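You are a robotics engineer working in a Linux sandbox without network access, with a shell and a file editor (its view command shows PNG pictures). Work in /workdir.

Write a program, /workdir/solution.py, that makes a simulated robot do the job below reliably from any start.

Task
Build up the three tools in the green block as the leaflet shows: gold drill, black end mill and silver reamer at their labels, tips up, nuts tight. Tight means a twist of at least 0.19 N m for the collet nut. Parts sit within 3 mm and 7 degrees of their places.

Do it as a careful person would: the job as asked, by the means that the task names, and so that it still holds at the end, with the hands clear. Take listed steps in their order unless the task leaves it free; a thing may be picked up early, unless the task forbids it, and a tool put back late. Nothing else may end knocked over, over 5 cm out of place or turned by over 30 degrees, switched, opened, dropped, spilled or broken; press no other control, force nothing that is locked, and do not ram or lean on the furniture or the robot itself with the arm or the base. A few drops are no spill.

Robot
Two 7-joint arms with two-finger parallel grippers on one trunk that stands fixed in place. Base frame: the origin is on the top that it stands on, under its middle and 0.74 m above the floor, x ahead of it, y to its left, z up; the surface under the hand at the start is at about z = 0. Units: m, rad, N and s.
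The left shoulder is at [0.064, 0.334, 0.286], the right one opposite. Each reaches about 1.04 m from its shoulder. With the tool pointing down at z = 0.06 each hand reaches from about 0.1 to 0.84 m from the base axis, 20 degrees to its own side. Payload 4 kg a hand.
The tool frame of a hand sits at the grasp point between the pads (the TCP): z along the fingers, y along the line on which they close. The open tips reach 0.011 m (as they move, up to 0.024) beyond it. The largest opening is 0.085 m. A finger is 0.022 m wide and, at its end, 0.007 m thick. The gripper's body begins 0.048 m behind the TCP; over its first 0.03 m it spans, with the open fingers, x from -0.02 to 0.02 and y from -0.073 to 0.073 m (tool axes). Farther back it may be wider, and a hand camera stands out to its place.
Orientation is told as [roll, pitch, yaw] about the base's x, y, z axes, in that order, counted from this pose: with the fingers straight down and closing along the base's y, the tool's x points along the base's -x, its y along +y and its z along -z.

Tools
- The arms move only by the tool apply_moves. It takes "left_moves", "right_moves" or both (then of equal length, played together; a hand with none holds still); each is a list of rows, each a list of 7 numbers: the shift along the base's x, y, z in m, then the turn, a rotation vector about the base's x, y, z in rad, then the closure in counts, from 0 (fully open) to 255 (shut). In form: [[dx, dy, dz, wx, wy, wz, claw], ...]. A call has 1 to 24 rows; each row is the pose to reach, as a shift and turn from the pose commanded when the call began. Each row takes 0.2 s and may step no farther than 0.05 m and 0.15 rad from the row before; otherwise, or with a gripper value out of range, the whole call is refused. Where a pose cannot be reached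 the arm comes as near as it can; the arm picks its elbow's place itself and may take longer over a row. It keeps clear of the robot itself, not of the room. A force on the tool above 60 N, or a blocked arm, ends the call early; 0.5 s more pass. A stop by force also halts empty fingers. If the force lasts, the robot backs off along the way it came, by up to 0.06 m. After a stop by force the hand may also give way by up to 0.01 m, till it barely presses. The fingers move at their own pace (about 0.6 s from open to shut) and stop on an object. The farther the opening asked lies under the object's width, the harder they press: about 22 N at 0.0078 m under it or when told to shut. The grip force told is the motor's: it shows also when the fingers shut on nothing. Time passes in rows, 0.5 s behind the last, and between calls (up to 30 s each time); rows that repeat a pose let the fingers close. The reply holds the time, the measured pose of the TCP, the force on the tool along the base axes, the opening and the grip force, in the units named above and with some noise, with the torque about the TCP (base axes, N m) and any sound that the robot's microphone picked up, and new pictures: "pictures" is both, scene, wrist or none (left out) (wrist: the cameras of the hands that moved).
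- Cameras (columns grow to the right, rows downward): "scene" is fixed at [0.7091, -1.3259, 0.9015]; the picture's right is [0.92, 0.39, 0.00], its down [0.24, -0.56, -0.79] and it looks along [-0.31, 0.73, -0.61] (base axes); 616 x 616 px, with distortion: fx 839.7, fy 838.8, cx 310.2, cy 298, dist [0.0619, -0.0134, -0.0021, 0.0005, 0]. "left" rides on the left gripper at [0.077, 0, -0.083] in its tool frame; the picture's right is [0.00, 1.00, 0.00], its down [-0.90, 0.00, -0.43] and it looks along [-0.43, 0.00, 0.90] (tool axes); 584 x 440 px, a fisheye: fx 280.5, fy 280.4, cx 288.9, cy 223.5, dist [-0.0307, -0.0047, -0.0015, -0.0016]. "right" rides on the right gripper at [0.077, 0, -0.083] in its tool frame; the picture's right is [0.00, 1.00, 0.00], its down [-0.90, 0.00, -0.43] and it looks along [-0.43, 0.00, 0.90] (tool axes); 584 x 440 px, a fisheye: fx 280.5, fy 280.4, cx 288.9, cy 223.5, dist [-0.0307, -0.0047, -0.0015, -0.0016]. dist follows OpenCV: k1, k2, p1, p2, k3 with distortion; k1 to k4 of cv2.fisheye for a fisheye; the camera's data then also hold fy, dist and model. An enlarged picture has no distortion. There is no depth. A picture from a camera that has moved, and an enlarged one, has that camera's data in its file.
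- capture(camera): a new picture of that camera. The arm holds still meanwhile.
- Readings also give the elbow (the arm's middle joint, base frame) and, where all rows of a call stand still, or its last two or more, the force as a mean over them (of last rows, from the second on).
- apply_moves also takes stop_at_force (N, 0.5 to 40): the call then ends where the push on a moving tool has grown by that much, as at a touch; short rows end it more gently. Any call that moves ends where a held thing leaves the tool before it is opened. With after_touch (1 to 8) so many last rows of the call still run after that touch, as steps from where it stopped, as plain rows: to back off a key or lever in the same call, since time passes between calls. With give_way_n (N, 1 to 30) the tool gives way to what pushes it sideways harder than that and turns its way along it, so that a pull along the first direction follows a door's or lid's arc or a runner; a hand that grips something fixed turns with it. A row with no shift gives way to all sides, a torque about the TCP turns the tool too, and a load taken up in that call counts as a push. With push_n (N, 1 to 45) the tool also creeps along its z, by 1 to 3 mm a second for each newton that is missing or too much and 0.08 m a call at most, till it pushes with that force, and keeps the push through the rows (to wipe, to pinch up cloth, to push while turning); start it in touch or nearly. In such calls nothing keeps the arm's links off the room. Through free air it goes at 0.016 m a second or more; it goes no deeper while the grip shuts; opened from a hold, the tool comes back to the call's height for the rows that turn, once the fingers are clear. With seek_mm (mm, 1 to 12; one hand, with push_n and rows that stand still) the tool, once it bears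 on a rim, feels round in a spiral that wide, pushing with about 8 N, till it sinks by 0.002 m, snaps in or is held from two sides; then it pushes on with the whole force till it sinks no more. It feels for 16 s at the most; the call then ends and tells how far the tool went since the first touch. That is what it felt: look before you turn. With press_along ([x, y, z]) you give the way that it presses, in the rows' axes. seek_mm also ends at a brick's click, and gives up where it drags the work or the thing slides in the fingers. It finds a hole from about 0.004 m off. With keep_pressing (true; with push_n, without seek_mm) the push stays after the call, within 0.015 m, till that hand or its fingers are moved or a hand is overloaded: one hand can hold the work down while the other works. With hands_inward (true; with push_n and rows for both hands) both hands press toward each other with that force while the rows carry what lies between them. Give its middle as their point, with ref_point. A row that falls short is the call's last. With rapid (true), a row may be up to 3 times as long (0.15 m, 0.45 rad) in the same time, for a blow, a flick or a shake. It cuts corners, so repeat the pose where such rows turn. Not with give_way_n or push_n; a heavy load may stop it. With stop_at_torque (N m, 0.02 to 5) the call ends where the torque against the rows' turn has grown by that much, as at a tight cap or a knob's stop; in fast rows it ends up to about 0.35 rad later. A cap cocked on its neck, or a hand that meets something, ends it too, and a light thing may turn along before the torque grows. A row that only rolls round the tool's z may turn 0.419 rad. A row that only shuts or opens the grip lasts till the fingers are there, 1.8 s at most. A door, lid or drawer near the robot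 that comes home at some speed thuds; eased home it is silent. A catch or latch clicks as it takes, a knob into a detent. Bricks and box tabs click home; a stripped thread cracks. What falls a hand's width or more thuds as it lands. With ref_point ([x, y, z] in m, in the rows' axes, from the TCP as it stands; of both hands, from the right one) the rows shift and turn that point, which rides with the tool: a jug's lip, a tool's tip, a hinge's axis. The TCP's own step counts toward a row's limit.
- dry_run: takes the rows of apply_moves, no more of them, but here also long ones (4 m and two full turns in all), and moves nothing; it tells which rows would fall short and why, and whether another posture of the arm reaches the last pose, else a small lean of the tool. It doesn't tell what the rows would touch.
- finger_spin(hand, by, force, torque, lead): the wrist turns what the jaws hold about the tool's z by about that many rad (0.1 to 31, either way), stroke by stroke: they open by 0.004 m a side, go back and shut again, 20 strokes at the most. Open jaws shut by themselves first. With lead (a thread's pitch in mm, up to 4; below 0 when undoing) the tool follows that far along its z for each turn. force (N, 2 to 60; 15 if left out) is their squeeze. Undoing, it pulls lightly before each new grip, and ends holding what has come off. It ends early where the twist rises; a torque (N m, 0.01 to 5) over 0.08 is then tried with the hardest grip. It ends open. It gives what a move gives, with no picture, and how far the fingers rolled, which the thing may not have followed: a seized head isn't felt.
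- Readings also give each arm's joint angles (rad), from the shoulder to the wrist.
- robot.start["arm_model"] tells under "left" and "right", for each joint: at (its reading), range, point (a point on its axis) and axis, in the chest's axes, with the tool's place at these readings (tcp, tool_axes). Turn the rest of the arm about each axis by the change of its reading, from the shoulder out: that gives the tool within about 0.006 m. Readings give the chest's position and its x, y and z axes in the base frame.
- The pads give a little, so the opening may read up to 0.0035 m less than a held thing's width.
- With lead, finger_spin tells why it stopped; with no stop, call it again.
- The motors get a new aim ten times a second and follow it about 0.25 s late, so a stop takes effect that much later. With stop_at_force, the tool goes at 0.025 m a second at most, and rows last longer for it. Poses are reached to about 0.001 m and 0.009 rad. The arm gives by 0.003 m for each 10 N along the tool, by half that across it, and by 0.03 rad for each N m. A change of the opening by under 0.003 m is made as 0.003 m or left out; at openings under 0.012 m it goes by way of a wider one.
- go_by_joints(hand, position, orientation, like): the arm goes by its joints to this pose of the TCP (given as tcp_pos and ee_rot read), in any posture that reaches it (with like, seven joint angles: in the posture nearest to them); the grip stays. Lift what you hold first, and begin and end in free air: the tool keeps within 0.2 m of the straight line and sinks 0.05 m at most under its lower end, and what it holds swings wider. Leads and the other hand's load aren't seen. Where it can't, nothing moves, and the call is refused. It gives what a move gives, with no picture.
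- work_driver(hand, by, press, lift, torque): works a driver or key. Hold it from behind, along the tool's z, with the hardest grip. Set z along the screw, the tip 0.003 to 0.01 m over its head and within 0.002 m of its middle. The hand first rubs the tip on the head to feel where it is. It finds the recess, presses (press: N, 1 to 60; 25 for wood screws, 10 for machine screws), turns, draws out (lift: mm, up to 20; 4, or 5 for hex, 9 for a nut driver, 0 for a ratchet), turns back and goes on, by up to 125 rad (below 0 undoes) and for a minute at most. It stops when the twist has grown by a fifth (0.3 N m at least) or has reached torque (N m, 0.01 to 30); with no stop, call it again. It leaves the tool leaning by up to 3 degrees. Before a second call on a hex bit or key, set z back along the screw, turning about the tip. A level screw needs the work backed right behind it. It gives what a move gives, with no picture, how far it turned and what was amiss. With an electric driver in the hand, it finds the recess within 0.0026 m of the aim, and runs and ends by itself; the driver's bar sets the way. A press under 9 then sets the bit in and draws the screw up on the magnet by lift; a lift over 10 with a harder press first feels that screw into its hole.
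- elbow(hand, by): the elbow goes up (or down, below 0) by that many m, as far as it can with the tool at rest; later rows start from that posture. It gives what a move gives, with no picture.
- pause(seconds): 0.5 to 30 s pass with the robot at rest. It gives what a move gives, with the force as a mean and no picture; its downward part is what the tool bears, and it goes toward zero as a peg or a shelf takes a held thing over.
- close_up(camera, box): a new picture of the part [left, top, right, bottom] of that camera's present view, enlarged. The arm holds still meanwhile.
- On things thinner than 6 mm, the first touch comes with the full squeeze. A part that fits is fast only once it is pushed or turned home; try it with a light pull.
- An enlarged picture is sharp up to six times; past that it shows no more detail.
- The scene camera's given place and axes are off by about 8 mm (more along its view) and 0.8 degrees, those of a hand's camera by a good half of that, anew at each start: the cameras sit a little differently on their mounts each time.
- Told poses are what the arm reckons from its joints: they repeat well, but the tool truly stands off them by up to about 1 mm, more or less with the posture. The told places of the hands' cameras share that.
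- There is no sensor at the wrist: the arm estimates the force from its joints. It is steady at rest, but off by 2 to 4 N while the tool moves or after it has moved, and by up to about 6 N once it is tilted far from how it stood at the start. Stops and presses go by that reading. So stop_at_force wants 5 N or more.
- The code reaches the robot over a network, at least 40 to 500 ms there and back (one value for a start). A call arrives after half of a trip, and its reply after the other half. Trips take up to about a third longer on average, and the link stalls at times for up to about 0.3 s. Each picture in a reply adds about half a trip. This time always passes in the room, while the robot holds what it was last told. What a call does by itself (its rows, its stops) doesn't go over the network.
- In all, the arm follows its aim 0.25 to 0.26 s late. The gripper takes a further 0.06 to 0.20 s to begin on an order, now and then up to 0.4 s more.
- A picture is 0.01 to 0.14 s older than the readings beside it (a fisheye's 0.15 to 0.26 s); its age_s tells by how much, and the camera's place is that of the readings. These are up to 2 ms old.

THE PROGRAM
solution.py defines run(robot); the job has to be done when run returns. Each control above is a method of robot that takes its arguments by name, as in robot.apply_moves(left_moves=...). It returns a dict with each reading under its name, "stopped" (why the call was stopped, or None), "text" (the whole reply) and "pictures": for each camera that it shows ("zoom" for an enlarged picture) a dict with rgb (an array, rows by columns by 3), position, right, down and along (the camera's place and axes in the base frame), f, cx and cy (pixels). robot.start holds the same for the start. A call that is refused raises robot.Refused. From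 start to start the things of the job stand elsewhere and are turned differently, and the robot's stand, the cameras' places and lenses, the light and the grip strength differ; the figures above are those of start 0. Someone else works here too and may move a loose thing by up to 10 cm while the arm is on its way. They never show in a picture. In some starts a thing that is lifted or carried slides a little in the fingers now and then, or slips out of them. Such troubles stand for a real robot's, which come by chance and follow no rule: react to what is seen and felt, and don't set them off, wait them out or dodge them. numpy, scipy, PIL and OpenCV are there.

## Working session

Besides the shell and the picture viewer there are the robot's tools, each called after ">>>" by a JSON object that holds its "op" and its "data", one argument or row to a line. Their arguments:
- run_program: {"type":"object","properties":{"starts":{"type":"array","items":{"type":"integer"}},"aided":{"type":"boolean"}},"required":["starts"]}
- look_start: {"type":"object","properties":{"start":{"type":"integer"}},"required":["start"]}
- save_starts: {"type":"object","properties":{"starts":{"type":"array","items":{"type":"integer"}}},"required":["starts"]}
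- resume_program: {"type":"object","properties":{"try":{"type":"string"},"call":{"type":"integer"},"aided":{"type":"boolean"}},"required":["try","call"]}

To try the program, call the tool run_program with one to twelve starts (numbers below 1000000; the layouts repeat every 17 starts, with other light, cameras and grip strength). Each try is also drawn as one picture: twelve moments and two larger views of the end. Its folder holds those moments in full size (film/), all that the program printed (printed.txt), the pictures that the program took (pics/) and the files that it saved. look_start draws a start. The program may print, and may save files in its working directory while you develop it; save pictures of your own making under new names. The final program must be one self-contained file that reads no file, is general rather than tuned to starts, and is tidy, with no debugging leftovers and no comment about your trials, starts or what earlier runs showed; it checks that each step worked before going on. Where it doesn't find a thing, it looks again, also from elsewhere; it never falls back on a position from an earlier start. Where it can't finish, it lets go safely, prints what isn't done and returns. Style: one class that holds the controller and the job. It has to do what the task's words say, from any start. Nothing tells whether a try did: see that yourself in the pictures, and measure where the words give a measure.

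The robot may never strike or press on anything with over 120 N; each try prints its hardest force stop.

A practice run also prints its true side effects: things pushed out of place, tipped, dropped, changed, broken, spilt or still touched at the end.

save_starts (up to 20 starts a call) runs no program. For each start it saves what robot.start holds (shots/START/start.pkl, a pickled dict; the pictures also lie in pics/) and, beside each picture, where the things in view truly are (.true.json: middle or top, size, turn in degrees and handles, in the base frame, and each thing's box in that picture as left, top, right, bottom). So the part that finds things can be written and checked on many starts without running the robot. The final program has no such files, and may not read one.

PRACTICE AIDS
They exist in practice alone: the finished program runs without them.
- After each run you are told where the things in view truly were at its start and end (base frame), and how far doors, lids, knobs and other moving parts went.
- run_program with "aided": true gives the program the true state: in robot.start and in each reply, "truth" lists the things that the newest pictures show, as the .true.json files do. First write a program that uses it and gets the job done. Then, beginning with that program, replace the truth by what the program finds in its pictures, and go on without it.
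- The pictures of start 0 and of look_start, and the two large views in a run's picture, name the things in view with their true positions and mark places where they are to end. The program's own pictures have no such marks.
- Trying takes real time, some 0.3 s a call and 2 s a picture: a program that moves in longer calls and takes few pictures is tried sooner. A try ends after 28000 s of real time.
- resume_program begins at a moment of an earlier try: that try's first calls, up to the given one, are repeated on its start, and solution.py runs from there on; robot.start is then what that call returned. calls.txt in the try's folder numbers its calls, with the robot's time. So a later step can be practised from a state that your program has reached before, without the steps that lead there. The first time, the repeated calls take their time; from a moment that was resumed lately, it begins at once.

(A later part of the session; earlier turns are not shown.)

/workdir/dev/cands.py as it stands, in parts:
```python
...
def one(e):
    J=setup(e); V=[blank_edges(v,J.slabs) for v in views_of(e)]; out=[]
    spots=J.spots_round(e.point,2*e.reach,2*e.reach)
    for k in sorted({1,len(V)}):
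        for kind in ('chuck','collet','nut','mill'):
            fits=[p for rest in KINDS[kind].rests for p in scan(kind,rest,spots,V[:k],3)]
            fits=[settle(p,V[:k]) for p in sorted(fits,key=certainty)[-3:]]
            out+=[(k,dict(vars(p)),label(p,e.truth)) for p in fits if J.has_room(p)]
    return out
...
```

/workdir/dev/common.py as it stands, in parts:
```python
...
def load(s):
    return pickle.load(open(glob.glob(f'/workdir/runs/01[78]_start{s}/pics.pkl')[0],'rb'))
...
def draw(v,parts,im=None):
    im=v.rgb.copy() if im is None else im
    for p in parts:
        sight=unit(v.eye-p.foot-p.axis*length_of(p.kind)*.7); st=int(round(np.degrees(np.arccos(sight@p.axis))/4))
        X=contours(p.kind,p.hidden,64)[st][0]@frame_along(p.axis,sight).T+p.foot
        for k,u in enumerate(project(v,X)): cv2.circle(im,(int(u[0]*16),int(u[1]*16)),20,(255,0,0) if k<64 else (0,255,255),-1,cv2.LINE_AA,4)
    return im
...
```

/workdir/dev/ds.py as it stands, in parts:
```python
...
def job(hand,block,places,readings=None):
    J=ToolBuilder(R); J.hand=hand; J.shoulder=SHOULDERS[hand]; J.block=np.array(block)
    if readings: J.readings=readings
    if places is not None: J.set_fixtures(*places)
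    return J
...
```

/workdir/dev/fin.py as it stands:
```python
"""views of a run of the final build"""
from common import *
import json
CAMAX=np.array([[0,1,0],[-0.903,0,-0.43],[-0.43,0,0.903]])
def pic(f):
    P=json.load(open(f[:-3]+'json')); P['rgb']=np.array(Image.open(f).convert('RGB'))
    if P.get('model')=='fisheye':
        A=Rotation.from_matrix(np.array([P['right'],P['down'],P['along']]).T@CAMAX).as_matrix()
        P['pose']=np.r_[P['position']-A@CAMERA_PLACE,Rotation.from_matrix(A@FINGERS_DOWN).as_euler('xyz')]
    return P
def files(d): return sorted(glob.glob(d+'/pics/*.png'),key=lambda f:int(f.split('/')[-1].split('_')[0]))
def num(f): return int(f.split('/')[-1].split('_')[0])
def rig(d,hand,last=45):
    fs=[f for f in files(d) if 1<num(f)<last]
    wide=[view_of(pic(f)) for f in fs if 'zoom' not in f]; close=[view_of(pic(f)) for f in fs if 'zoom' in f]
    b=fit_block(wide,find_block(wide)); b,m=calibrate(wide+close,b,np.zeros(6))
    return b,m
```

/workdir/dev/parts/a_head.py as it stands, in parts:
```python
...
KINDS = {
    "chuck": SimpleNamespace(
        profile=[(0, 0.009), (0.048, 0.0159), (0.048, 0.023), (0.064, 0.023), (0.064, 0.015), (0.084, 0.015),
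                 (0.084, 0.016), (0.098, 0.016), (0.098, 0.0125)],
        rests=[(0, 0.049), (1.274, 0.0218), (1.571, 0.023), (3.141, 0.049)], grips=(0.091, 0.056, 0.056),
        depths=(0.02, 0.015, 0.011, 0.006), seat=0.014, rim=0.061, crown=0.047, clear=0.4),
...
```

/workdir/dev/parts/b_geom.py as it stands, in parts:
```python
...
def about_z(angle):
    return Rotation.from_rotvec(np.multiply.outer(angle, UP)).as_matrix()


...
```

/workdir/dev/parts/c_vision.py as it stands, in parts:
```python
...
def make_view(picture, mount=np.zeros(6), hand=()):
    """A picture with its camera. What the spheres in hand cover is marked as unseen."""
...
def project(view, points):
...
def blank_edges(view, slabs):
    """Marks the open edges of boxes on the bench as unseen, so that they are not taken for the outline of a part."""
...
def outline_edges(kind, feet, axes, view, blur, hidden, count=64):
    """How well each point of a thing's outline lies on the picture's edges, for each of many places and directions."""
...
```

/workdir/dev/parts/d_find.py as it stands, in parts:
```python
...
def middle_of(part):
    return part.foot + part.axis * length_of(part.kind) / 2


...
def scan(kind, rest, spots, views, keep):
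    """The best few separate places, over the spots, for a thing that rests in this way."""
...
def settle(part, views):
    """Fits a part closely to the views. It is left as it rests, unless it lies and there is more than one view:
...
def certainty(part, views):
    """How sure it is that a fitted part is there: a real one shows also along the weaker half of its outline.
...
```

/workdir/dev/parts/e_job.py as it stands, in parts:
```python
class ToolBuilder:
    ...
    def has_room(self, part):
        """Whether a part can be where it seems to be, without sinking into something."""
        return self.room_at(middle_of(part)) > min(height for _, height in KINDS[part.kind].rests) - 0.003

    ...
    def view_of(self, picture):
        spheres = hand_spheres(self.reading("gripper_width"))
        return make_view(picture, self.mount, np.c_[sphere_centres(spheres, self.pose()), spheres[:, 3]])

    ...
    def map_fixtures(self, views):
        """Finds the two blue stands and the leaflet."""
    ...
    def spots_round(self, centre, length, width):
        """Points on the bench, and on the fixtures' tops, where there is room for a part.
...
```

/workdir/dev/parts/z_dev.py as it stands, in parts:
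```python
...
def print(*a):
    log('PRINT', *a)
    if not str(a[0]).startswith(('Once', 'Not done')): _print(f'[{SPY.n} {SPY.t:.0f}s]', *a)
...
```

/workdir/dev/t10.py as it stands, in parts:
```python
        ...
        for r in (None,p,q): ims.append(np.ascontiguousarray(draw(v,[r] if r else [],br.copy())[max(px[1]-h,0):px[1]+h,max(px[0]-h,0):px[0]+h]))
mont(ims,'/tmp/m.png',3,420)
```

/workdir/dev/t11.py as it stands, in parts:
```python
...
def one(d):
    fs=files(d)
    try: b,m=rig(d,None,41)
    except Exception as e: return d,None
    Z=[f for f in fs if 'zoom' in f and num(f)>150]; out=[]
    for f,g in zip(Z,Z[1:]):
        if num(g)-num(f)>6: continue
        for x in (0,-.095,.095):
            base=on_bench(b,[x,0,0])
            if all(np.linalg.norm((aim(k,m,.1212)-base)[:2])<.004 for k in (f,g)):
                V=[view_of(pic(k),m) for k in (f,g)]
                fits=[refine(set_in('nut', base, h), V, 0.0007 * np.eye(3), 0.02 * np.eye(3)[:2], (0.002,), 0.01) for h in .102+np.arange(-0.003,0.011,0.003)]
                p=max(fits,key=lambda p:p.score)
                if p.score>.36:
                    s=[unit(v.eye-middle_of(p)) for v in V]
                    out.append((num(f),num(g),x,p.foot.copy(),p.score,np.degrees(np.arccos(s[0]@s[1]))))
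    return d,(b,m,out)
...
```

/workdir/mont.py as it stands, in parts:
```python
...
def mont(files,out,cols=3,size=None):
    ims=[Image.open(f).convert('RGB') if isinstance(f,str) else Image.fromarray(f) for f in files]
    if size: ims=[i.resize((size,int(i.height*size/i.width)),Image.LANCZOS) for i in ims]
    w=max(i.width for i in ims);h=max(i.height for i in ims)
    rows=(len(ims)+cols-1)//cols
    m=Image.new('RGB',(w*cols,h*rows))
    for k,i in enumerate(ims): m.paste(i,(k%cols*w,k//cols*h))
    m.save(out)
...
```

```bash
cd /workdir/dev; sed -i 's/<.004 for k/<.025 for k/' t11.py; time timeout 578 python3 t11.py
```

```text
032_start100 [ 0.2099 -1.0212 -3.687 ] +0.0: 108.0(48) 102.0(48) | -0.1: 108.4(46) 101.9(51) | +0.1: 108.6(46) 102.3(51)
032_start101 [-0.705  -1.8931 -4.8607] +0.0: 108.8(46) 103.5(43) | -0.1: 109.1(52) 103.0(49) | +0.1: 109.1(55) 103.2(55)
032_start102 [-3.5016 -0.115  -1.3848] +0.0:  | -0.1:  | +0.1: 
032_start103 [ 1.658  -1.6388 -0.1578] +0.0: 108.4(50) 103.1(48) | -0.1: 109.6(48) 103.4(53) | +0.1: 109.3(48) 103.0(47)
032_start104 [-0.2629 -2.6731  1.2849] +0.0: 109.8(48) 103.4(49) | -0.1: 109.4(47) 103.4(51) | +0.1: 109.4(47) 103.3(48)
032_start105 [  1.1025   1.7122 -17.0102] +0.0:  | -0.1:  | +0.1: 
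032_start106 [-2.0418 -0.6717 -0.6953] +0.0: 110.3(45) 104.3(55) | -0.1: 98.9(0) 110.1(51) 103.5(58) | +0.1: 109.4(43) 103.9(52)
032_start107 [ 5.7523 -1.4747  5.0816] +0.0: 108.8(47) 102.4(48) | -0.1: 108.3(48) 102.8(48) | +0.1: 98.3(0) 108.4(48) 102.2(47)
032_start108 [4.6641 1.3714 4.8268] +0.0: 109.2(49) 103.0(47) | -0.1: 109.5(47) 103.5(47) 103.5(47) | +0.1: 109.1(46) 103.7(46) 103.9(46)
032_start109 [ 0.0001 -1.9512 -9.5501] +0.0: 111.0(53) 103.3(54) | -0.1: 109.4(47) 103.6(51) | +0.1: 110.3(48) 109.7(31) 111.2(52) 103.8(53)
033_start110 [ 3.1217  4.4647 -4.8786] +0.0:  | -0.1:  | +0.1: 
033_start111 [0.7432 1.0814 2.1983] +0.0: 109.0(48) 103.0(47) | -0.1: 108.7(47) 102.4(51) | +0.1: 108.6(46) 102.4(46)
033_start112 [ 2.0711 -0.3119  4.2706] +0.0:  | -0.1:  | +0.1: 
033_start113 [-2.0511  3.337   3.5604] +0.0: 109.9(47) 103.4(50) 103.0(50) | -0.1: 109.4(45) 103.7(48) 103.3(48) | +0.1: 109.8(47) 103.6(49) 103.5(49) 103.8(49) 103.5(49)
033_start114 [-2.2108  3.4435 -8.1229] +0.0: 109.8(46) 103.7(51) 103.9(51) 103.5(51) 103.5(51) 103.7(51) 103.7(51)  | -0.1: 102.0(0) 110.1(47) 103.6(51) | +0.1: 109.2(44) 103.1(50)
033_start115 [-0.9878 -0.3961  1.0511] +0.0: 109.4(48) 102.6(47) | -0.1: 108.3(47) 102.7(52) | +0.1: 108.3(45) 102.2(51)
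033_start116 [-0.6465 -2.0896  6.9385] +0.0: 108.5(48) 103.4(53) | -0.1: 109.4(45) 103.0(53) | +0.1: 108.8(47) 103.3(47)
033_start117 [ 5.3569 -0.8264 -1.42  ] +0.0: 108.1(50) 102.4(48) | -0.1: 110.5(47) 104.1(51) 102.4(51) | +0.1: 107.8(45) 102.6(47)
033_start118 [ 0.4854  1.1118 -0.5159] +0.0: 108.9(45) 103.1(50) 103.5(50) 103.5(50) 102.9(50) | -0.1: 109.2(53) 103.1(47) | +0.1: 108.9(54) 102.7(53) 103.1(54)
033_start119 [-1.2088  0.4195  3.4254] +0.0: 109.0(49) 102.9(51) | -0.1: 108.8(44) 102.5(52) | +0.1: 109.2(47) 102.8(51)
033_start120 [-1.7137 -2.3214  3.465 ] +0.0: 108.3(49) 103.3(53) 103.5(53) 103.0(53) | -0.1: 111.2(46) 103.8(54) 104.1(54) 104.5(54) 105.0(54) 104.0(54) 104.5(54)  | +0.1: 
033_start121 [-3.4956 -1.3029  9.7582] +0.0: 109.2(47) 102.9(52) | -0.1: 108.9(48) 102.7(50) | +0.1: 109.0(50) 103.1(51)
real	1m47.868s
user	3m14.957s
sys	0m14.564s
```

```bash
cd /workdir; P=runs/033_start112/pics; ls $P/*.png | sed 's/.*\///;s/.png//;s/_zoom//' | sort -n | tr '\n' ' '; cd dev; cat > t12.py <<'E'
from ds import *
d='../runs/033_start112'
b,m=rig(d,None,41); print(b,m)
T=np.array([0.455,-0.345,0.005]); print((T-b*[1,1,0])@about_z(b[2]))
ims=[]
for f in files(d):
    if num(f)<600: continue
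    v=view_of(pic(f),m); px=project(v,T); h,w=v.seen.shape
    if 0<px[0]<w and 0<px[1]<h:
        im=v.rgb.copy(); cv2.circle(im,px.astype(int),int(.05*v.focal[0]/np.linalg.norm(v.eye-T)),(255,0,0),1); cv2.putText(im,str(num(f)),(5,40),0,1.3,(255,255,0),2)
        if 'zoom' in f or len(ims)<8: ims.append(im)
mont(ims[:24],'/tmp/m.png',4,400); print(len(ims))
E
python3 t12.py
```

```text
000_left 000_right 000_scene 001_right 004_right 007_right 009_right 012_right 013 014 017_right 018 019 020 023_right 024 025 027_right 030_right 033 037 039 045 048 050 053 057 059 062 064 066 069 072 074 078 081 086 096_right 099_right 101_right 104_right 107_right 109_right 111_right 114_right 116 118 121 124 126 128 131 133 135 137 141 143 146 150 172 175 178 200 203 208 224 239 264 266 272 279 285 287 290 300_right 302_right 304_right 306_right 308_right 311_right 313_right 315_right 318 320 322 324 326 328 330 333 335 341 349 355 357 360 369 375 377 381 388 394 396 399 406 411 414 417 426_right 428_right 430_right 432_right 434_right 437_right 439_right 441_right 444 446 448 450 452 454 457 459 463 465 482 484 494 499 502 509 515 517 528 534 536 554 556 565 569 573 575 577 584 591 613 617_right 619_right 621_right 623_right 625_right 627_right 629_right 632_right 636 638 640 642 645 647 657 664 666 679 685 692 694 704 706 714 719 721 726 732 734 750 765 774 776 780 786 790_right 792_right 795_right 797_right 799_right 801_right 803_right 805_right 808 810 813 815 831 833 843 849 852 866 868 872 875 878 892 894 898 902 904 908 912 914 916 928 949_right 951_right 953_right 955_right 957_right 959_right 961_right 963_right 967 969 981 983 995 997 1003 1008 1010 1016 1021 1023 1025 1027 1029 1031 1033 1043 1049 1052 1057 1061 1063 1068 1075 1077 1079 [ 0.2962 -0.2696  5.4992] [ 0.0021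 -0.0003  0.0043  0.0077 -0.0044 -0.0068]
[0.1657 0.0588 0.005 ]
33
```

View /tmp/m.png

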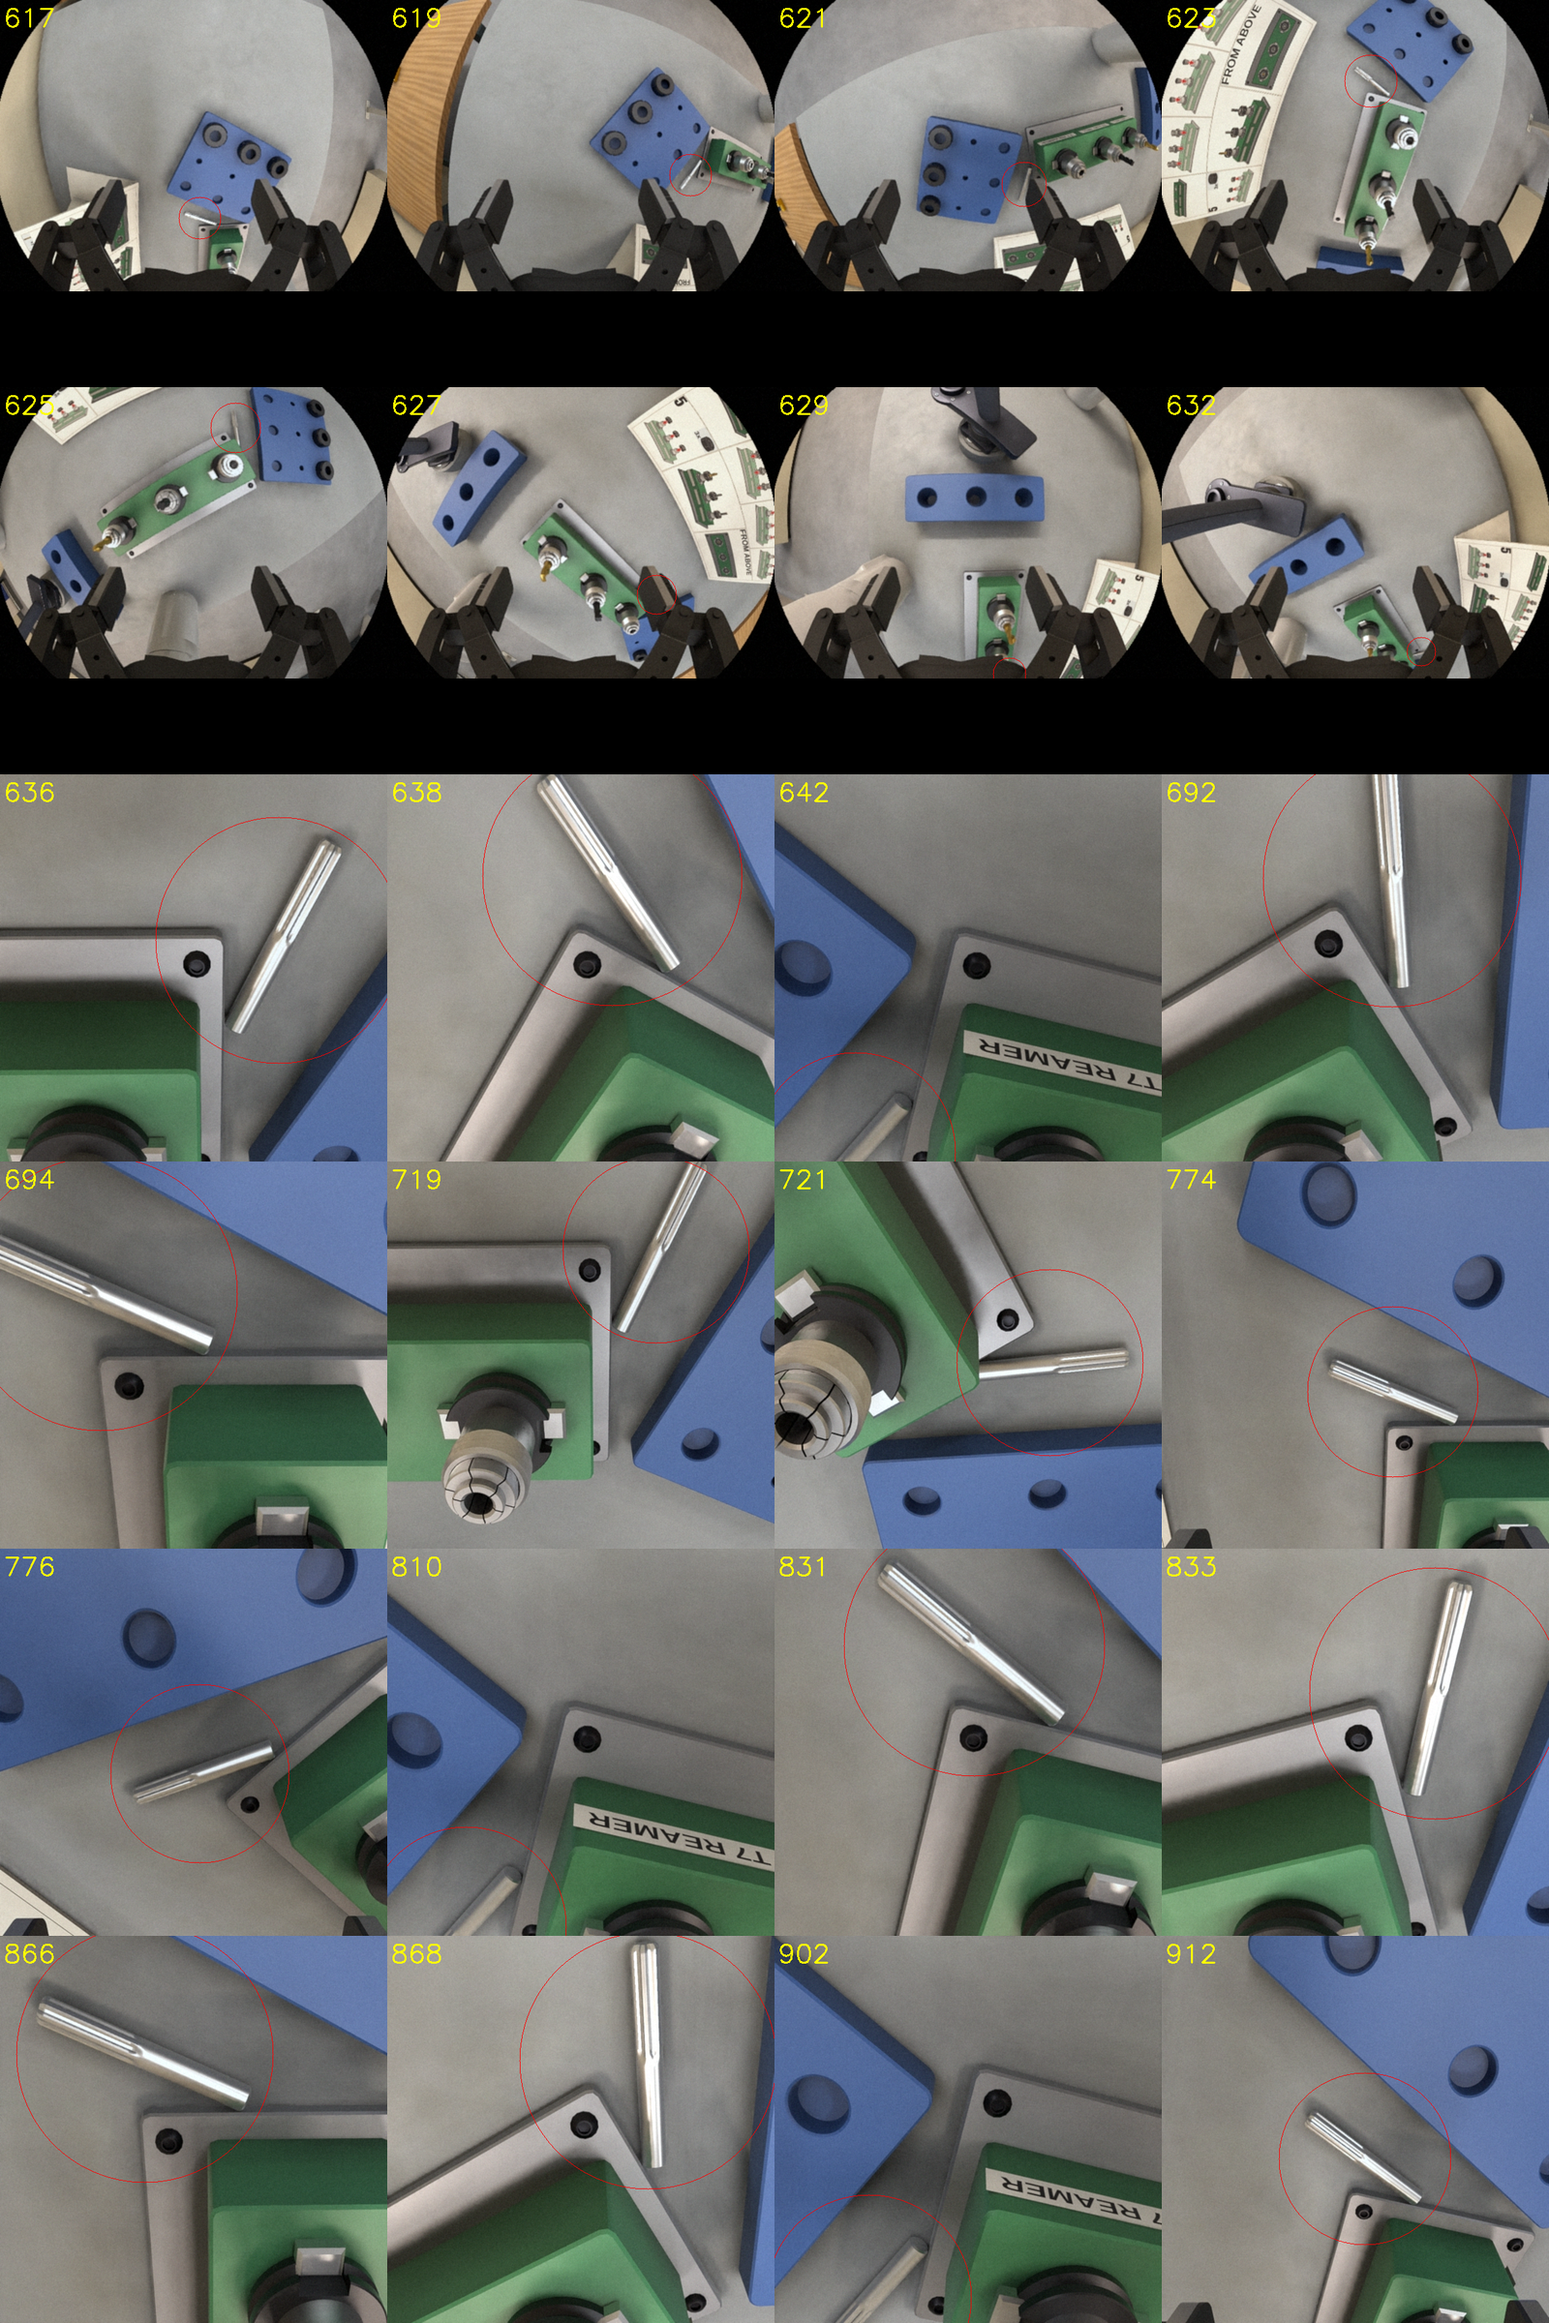

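```bash
cd /workdir/dev; cat > t13.py <<'E'
from ds import *
d='../runs/033_start112'; hand='right'
b,m=rig(d,hand,41); rd=pickle.load(open(sorted(glob.glob(f'../runs/031_start39/state_*.pkl'))[0],'rb'))['readings']
J=job(hand,b,None,rd); J.strewn=True
J.map_fixtures([view_of(pic(f),m) for f in files(d) if 1<num(f)<31 and 'zoom' not in f])
F={num(f):f for f in files(d)}
point=np.array([0.455,-0.345,0.012]); ims=[]
for seq in ((774,776),(636,638),(831,833),(912,914,916)):
  views=[]; spots=J.spots_round(point,.072,.072)
  for n in seq:
    views.append(blank_edges(view_of(pic(F[n]),m),J.slabs))
    fits=[p for rest in KINDS['reamer'].rests for p in scan('reamer',rest,spots,views,3)]
    fits=[settle(p,views) for p in sorted(fits,key=partial(certainty,views=views))[-4:]]
    for p in fits[-2:]: print(n,middle_of(p),p.axis,round(p.score,2),round(certainty(p,views),2),J.has_room(p))
    p=max(fits,key=partial(certainty,views=views))
    e=outline_edges(p.kind,p.foot[None],p.axis[None],views[-1],.001,p.hidden); print(np.round(e.reshape(16,-1).mean(1),2))
    v=views[-1]; px=project(v,point).astype(int); h=int(.05*v.focal[0]/np.linalg.norm(v.eye-point))
    ims.append(np.ascontiguousarray(draw(v,[p],(v.rgb*(0.5+0.5*v.seen[...,None])).astype(np.uint8))[max(px[1]-h,0):px[1]+h,max(px[0]-h,0):px[0]+h]))
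mont(ims,'/tmp/m.png',3,500)
E
python3 t13.py
```

```text
774 [ 0.456  -0.3478  0.005 ] [-0.8833 -0.4689 -0.0002] 0.36 0.2 True
774 [ 0.456  -0.3479  0.005 ] [-0.8833 -0.4688 -0.0002] 0.36 0.2 True
[0.31 0.06 0.1  0.21 0.65 0.52 0.43 0.61 0.49 0.43 0.02 0.05 0.36 0.53 0.43 0.62]
776 [ 0.4602 -0.3371  0.0176] [ 0.9303 -0.2601  0.2588] 0.26 0.05 True
776 [ 0.4556 -0.3462  0.005 ] [-0.934  -0.3573 -0.0002] 0.26 0.12 True
[ 0.1   0.16  0.11 -0.01  0.06  0.44  0.32  0.24  0.53  0.66  0.51  0.43  0.39  0.33  0.72  0.41]
636 [ 0.4531 -0.3403  0.005 ] [-0.9849 -0.1733 -0.0002] 0.29 0.12 True
636 [ 0.4544 -0.3456  0.005 ] [ 0.9312  0.3646 -0.0002] 0.39 0.24 True
[0.73 0.63 0.41 0.39 0.02 0.   0.01 0.31 0.52 0.78 0.7  0.42 0.82 0.88 0.7  0.75]
638 [ 0.4544 -0.3454  0.005 ] [ 0.9329  0.36   -0.0002] 0.3 0.16 True
638 [ 0.454  -0.3449  0.005 ] [-0.9397 -0.3421 -0.0002] 0.34 0.2 True
[0.33 0.34 0.51 0.6  0.04 0.   0.   0.3  0.54 0.54 0.7  0.88 0.47 0.71 0.44 0.26]
831 [ 0.4544 -0.3445  0.005 ] [-0.9393 -0.3432 -0.0002] 0.45 0.29 True
831 [ 0.4544 -0.3446  0.005 ] [-0.941  -0.3384 -0.0002] 0.45 0.3 True
[0.56 0.38 0.32 0.54 0.69 0.2  0.1  0.66 0.65 0.55 0.66 0.84 0.46 0.55 0.25 0.17]
833 [ 0.4541 -0.3455  0.005 ] [-0.9357 -0.3529 -0.0002] 0.37 0.23 True
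833 [ 0.4541 -0.3455  0.005 ] [-0.9356 -0.3531 -0.0002] 0.37 0.23 True
[0.45 0.05 0.43 0.66 0.43 0.11 0.1  0.41 0.65 0.8  0.88 0.92 0.61 0.47 0.81 0.52]
912 [ 0.4598 -0.3332  0.005 ] [ 0.9828 -0.1849 -0.0002] 0.27 0.13 True
912 [ 0.4575 -0.3503  0.005 ] [-0.8498 -0.5271 -0.0002] 0.3 0.16 True
[ 0.43  0.25  0.27  0.38  0.32  0.21  0.16  0.46  0.36  0.16 -0.    0.04  0.34  0.52  0.62  0.36]
914 [ 0.4543 -0.3444  0.005 ] [-0.9436 -0.3311 -0.0002] 0.29 0.15 True
914 [ 0.4543 -0.3444  0.005 ] [-0.9437 -0.3307 -0.0002] 0.29 0.15 True
[ 0.3   0.17  0.07  0.64  0.27  0.34 -0.03  0.29  0.29  0.51  0.53  0.88  0.61  0.72  0.32  0.12]
916 [ 0.4564 -0.3484  0.005 ] [-0.8714 -0.4906 -0.0002] 0.27 0.13 True
916 [ 0.4543 -0.3444  0.005 ] [-0.9426 -0.334  -0.0002] 0.28 0.14 True
[ 0.56  0.23  0.11  0.31  0.11  0.06 -0.    0.14  0.42  0.7   0.63  0.41  0.47  0.6   0.72  0.16]
```

View /tmp/m.png

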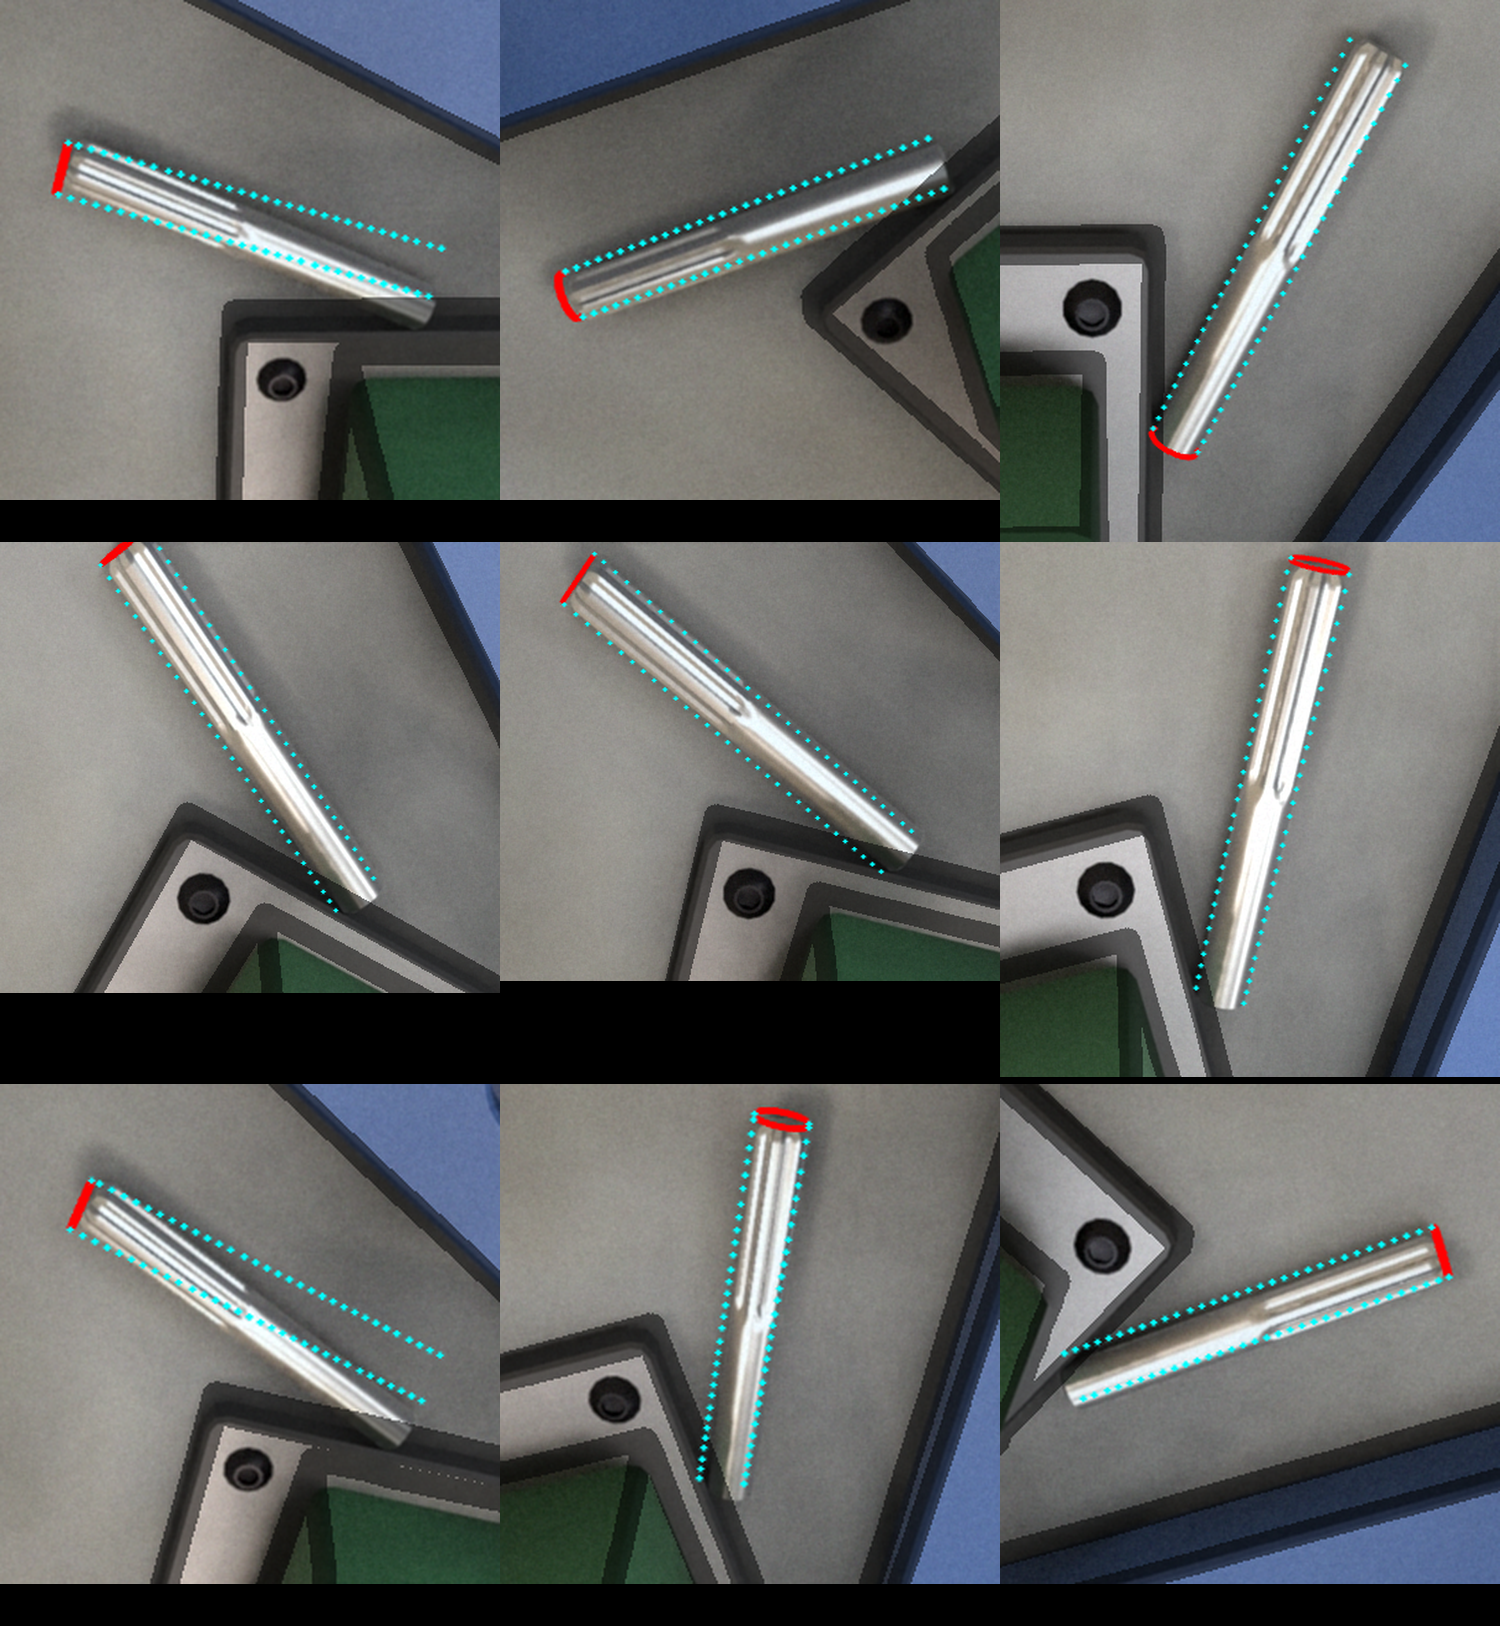

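```bash
cd /workdir/dev; cat > ds2.py <<'E'
from ds import *
E=[e for e in pickle.load(open('ds.pkl','rb')) if not e.tag.startswith('033')]
T110=[('chuck',[0.204,-0.335,0.049],0),('collet',[0.619,-0.446,0.018],0),('drill',[0.417,-0.54,0.044],0),('chuck',[0.406,-0.229,0.049],0),('collet',[0.324,-0.161,0.018],0),('mill',[0.462,-0.484,0.041],0),('chuck',[0.258,-0.118,0.049],0),('collet',[0.591,-0.573,0.018],0),('reamer',[0.372,-0.596,0.046],0),('nut',[0.417,-0.633,0.035],0),('nut',[0.462,-0.577,0.035],0),('nut',[0.507,-0.521,0.035],0)]
T112=[('chuck',[0.23,-0.202,0.063],0),('chuck',[0.364,-0.336,0.063],0),('chuck',[0.297,-0.269,0.063],0),('reamer',[0.455,-0.345,0.005],90),('nut',[0.444,-0.546,0.035],0),('nut',[0.513,-0.523,0.035],0),('nut',[0.581,-0.5,0.035],0)]
for d,hand,first,last,T,like in [('../runs/033_start110','right',42,180,T110,'031_start39'),('../runs/033_start112','right',633,1100,T112,'031_start39')]:
        b,m=rig(d,hand,41); rd=pickle.load(open(sorted(glob.glob(f'../runs/{like}/state_*.pkl'))[0],'rb'))['readings']
        J=job(hand,b,None,rd); got=[]; sf=J.set_fixtures; J.set_fixtures=lambda *a:(got.append(a),sf(*a))
        J.map_fixtures([view_of(pic(f),m) for f in files(d) if 1<num(f)<31 and 'zoom' not in f])
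        cur=None
        for f in files(d):
            if not first<=num(f)<last or 'zoom' not in f: cur=None; continue
            P=json.load(open(f[:-3]+'json')); P['rgb']=np.zeros((2,2,3),np.uint8); v=make_view(P,m); w,h=Image.open(f).size
            ray=np.r_[(np.array([w,h])/2-v.centre)/v.focal,1]@v.axes; aim=v.eye+ray*(v.eye[2]-0.015)/-ray[2]
            if cur and len(cur.files)<3 and np.linalg.norm(aim-cur.last)<0.035: cur.files.append(f); cur.last=aim
            else: cur=SimpleNamespace(files=[f],hand=hand,readings=rd,block=b,places=got[0],point=aim,last=aim,reach=0.036,mount=m,truth=[(k,np.array(c),t) for k,c,t in T],tag=d[8:]+f':{num(f)}',found=None); E.append(cur)
pickle.dump(E,open('ds.pkl','wb')); print(len(E),Counter((len(e.files),e.found) for e in E))
for e in E:
    L=[(k,c.round(3),t) for k,c,t in e.truth if t>20 and np.linalg.norm((c-e.point)[:2])<.05]
    if L: print(e.tag,len(e.files),e.found,L[0])
E
python3 ds2.py; cat t8.py | head -40
```

```text
894 Counter({(1, True): 419, (2, True): 126, (1, None): 120, (2, None): 81, (3, False): 50, (2, False): 44, (1, False): 36, (3, None): 15, (3, True): 3})
026_start15:195 2 True ('chuck', array([ 0.287, -0.053,  0.022]), 74)
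026_start15:253 2 True ('chuck', array([ 0.192, -0.404,  0.021]), 75)
026_start15:320 2 True ('chuck', array([ 0.192, -0.404,  0.021]), 75)
026_start21:41 1 True ('chuck', array([ 0.146, -0.354,  0.023]), 90)
026_start21:82 2 True ('chuck', array([ 0.146, -0.354,  0.023]), 90)
026_start22:97 2 True ('collet', array([ 0.32 , -0.157,  0.011]), 82)
026_start26:52 2 True ('chuck', array([ 0.404, -0.21 ,  0.022]), 73)
026_start26:81 3 False ('chuck', array([ 0.242, -0.063,  0.022]), 73)
026_start26:96 2 True ('chuck', array([ 0.242, -0.063,  0.022]), 73)
026_start26:196 2 True ('chuck', array([ 0.242, -0.063,  0.022]), 73)
026_start27:86 2 True ('chuck', array([ 0.111, -0.181,  0.022]), 73)
031_start21:43 1 True ('chuck', array([ 0.146, -0.354,  0.023]), 90)
031_start21:87 2 True ('chuck', array([ 0.146, -0.354,  0.023]), 90)
031_start21:266 2 True ('collet', array([ 0.413, -0.31 ,  0.011]), 82)
031_start26:68 2 True ('chuck', array([ 0.242, -0.063,  0.022]), 73)
031_start26:74 2 True ('chuck', array([ 0.404, -0.21 ,  0.022]), 73)
031_start26:130 2 True ('chuck', array([ 0.242, -0.063,  0.022]), 73)
031_start26:135 2 True ('chuck', array([ 0.404, -0.21 ,  0.022]), 73)
031_start26:498 3 True ('drill', array([ 0.38 , -0.226,  0.005]), 90)
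031_start37:221 3 False ('collet', array([0.193, 0.427, 0.011]), 82)
031_start37:443 3 True ('collet', array([0.193, 0.427, 0.011]), 82)
031_start37:493 2 True ('collet', array([0.435, 0.42 , 0.011]), 82)
031_start38:70 1 True ('chuck', array([ 0.146, -0.354,  0.023]), 90)
031_start38:93 2 True ('chuck', array([ 0.146, -0.354,  0.023]), 90)
031_start38:222 1 True ('chuck', array([ 0.095, -0.44 ,  0.023]), 90)
031_start38:226 2 True ('chuck', array([ 0.095, -0.44 ,  0.023]), 90)
031_start38:347 2 True ('collet', array([ 0.563, -0.408,  0.011]), 82)
031_start38:615 2 True ('nut', array([ 0.329, -0.198,  0.011]), 180)
031_start39:105 2 True ('collet', array([ 0.32 , -0.157,  0.011]), 82)
031_start39:260 2 True ('collet', array([ 0.32 , -0.157,  0.011]), 82)
031_start39:279 2 True ('collet', array([ 0.37 , -0.547,  0.011]), 82)
031_start39:329 2 True ('collet', array([ 0.32 , -0.157,  0.011]), 82)
031_start39:379 2 True ('collet', array([ 0.32 , -0.157,  0.011]), 82)
031_start43:67 2 True ('chuck', array([ 0.242, -0.063,  0.022]), 73)
031_start43:72 2 True ('chuck', array([ 0.404, -0.21 ,  0.022]), 73)
031_start43:539 2 True ('nut', array([ 0.554, -0.385,  0.035]), 180)
031_start43:598 2 True ('nut', array([ 0.489, -0.639,  0.021]), 90)
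031_start44:62 2 True ('chuck', array([ 0.111, -0.181,  0.022]), 73)
031_start50:66 2 True ('collet', array([0.316, 0.232, 0.011]), 82)
032_start102:390 3 None ('collet', array([ 0.285, -0.393,  0.011]), 83)
032_start102:517 3 None ('collet', array([ 0.285, -0.393,  0.011]), 83)
032_start102:843 3 None ('collet', array([ 0.285, -0.393,  0.011]), 83)
033_start112:636 2 None ('reamer', array([ 0.455, -0.345,  0.005]), 90)
033_start112:692 2 None ('reamer', array([ 0.455, -0.345,  0.005]), 90)
033_start112:774 1 None ('reamer', array([ 0.455, -0.345,  0.005]), 90)
033_start112:776 1 None ('reamer', array([ 0.455, -0.345,  0.005]), 90)
033_start112:831 2 None ('reamer', array([ 0.455, -0.345,  0.005]), 90)
033_start112:866 2 None ('reamer', array([ 0.455, -0.345,  0.005]), 90)
033_start112:912 3 None ('reamer', array([ 0.455, -0.345,  0.005]), 90)
033_start112:967 2 None ('reamer', array([ 0.455, -0.345,  0.005]), 90)
033_start112:1025 2 None ('reamer', array([ 0.455, -0.345,  0.005]), 90)
033_start112:1029 2 None ('reamer', array([ 0.455, -0.345,  0.005]), 90)
033_start112:1033 1 None ('reamer', array([ 0.455, -0.345,  0.005]), 90)
from ds import *
import multiprocessing as mp
cv2.setNumThreads(1)
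S=[]
for d in sorted(glob.glob('../runs/026_*')+glob.glob('../runs/031_*')):
    vs={int(f[-8:-4]):f for f in glob.glob(d+'/v_*.pkl')}; step=''
    for l in open(d+'/log.txt'):
        if '=====' in l: step=l
        m=re.match(r'\[(\d+) .*\] sight (\w+) mid \[([^\]]*)\].* ERR \[([^\]]*)\] true tilt (\S+)',l)
        if m and 'install' in step:
            n=int(m.group(1)); ks=sorted(k for k in vs if k<=n)[-2:]
            if np.linalg.norm(arr(m.group(4)))<4: S.append((d[8:]+f':{n}',m.group(2),arr(m.group(3)),[vs[k] for k in ks]))
NEXT={'chuck':'collet','collet':'mill','drill':'nut','mill':'nut','reamer':'nut'}
def crown(name,base,V):
    kind=KINDS[name]
    rises=[0] if name in LABELS else np.arange(0,min(max(kind.rim-kind.seat,0.012),0.02),0.003)
    fits=[refine(set_in(name,base,h),V,0.0007*np.eye(3),0.02*np.eye(3)[:2],(0.002,),0.01) for h in np.add(kind.seat,rises)]
    p=max(fits,key=lambda f:f.score)
    return np.mean([outline_match(name,p.foot[None],p.axis[None],v,0.002,kind.crown) for v in V]),p.foot[2]-kind.seat,np.degrees(np.arccos(p.axis[2]))
def one(s):
    tag,name,mid,fs=s; V=[loadv(f) for f in fs]; base=mid*[1,1,0]
    return crown(name,base,V),crown(NEXT[name],base,V) if name in NEXT else None
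with mp.Pool(2) as P: Rr=P.map(one,S)
for k in ('chuck','collet','cutter','nut'):
    g=lambda n:'cutter' if n in LABELS else n
    T=sorted((round(float(r[0][0]),2),s[0]) for s,r in zip(S,Rr) if g(s[1])==k); F=sorted((round(float(r[1][0]),2),s[0]) for s,r in zip(S,Rr) if r[1] and g(NEXT[s[1]])==k)
    print(k,len(T),T[:3],np.median([t[0] for t in T]),'false',F[-3:])
    A=np.array([r[0][1:] for s,r in zip(S,Rr) if g(s[1])==k]); print('   rise mm',(1e3*np.percentile(A[:,0],[0,10,50,90,100])).round(1),'tilt',np.percentile(A[:,1],[50,90,100]).round(1))
```

```bash
cd /workdir/dev; cat feat.py | head -30; ls -la cands.pkl; sed -i 's/sorted(fits,key=certainty)/sorted(fits,key=partial(certainty,views=V[:k]))/' cands.py; cat > cands2.py <<'E'
from cands import *
if __name__=='__main__':
    E=[e for e in pickle.load(open('ds.pkl','rb')) if e.tag.startswith('033')]
    print(len(E),flush=True)
    with mp.Pool(2) as P:
        for e,c in zip(E,P.imap(one,E)): e.cands=c
    pickle.dump([e for e in pickle.load(open('cands.pkl','rb')) if not e.tag.startswith('033')]+E,open('cands.pkl','wb'))
E
time timeout 570 python3 cands2.py; cat cfg.py
```

```text
from cands import *
def fields(view,blur=0.001):
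    focal=view.focal[0]; sharp=max(0.7,0.0006*focal)
    image=cv2.GaussianBlur(np.log(view.rgb.astype(np.float32)+20),(0,0),sharp)
    image-=cv2.GaussianBlur(image,(0,0),4*sharp)
    dx,dy=(cv2.Sobel(image,cv2.CV_32F,i,1-i,scale=sharp/8) for i in (1,0))
    field=np.stack([(dx*dx-dy*dy).mean(-1),2*(dx*dy).mean(-1)],-1); strength=(dx*dx+dy*dy).mean(-1)
    reach=2*int(2*sharp)+1; D=cv2.dilate(strength,np.ones((reach,reach))); med=np.median(strength[view.seen>0]) if view.seen.any() else 1e-5
    out=[]
    for den in (D+0.011**2,D+0.006**2,D+0.003**2,D+4*med,strength+0.004**2,strength+4*med):
        out.append(cv2.GaussianBlur(field*(view.seen/den)[...,None].astype(np.float32),(0,0),blur*focal)*np.float32(np.hypot(1,blur*focal/sharp)))
    return out,med**.5
def one(e):
    J=setup(e); V=[blank_edges(v,J.slabs) for v in views_of(e)]; F=[fields(v) for v in V]; out=[]
    for k,p,lab in e.cands:
        p=SimpleNamespace(**p); rows=[]
        if p.score<0.14: out.append(None); continue
        for v,(fs,med) in zip(V[:k],F):
            sight=unit(v.eye-p.foot-p.axis*length_of(p.kind)*.7); st=int(round(np.degrees(np.arccos(sight@p.axis))/4))
            X=contours(p.kind,p.hidden,64)[st]@frame_along(p.axis,sight).T+p.foot
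            u=project(v,X[0]); run=project(v,X[1])-u; x,y=run.T
            M=[(f[...,0]*(y*y-x*x)-f[...,1]*2*x*y)/(x*x+y*y+1e-9) for f in (read_pixels(f,u) for f in fs)]
            rows.append(dict(M=np.float32(M),u=np.float32(u),c=project(v,middle_of(p)),seen=read_pixels(v.seen,u),med=med,local=np.float32(contours(p.kind,p.hidden,64)[st][0])))
        out.append(rows)
    return out
if __name__=='__main__':
    E=pickle.load(open('cands.pkl','rb'))
    with mp.Pool(2) as P:
        for e,c in zip(E,P.imap(one,E)): e.cands=[(*a,b) for a,b in zip(e.cands,c) if b]
    pickle.dump(E,open('feat.pkl','wb'))
-rw-r--r-- 1 agent agent 2686477 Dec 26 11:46 cands.pkl
73
KEEP=1
LIMIT=2800
STATES={}
real	1m16.027s
user	2m25.375s
sys	0m1.576s
```

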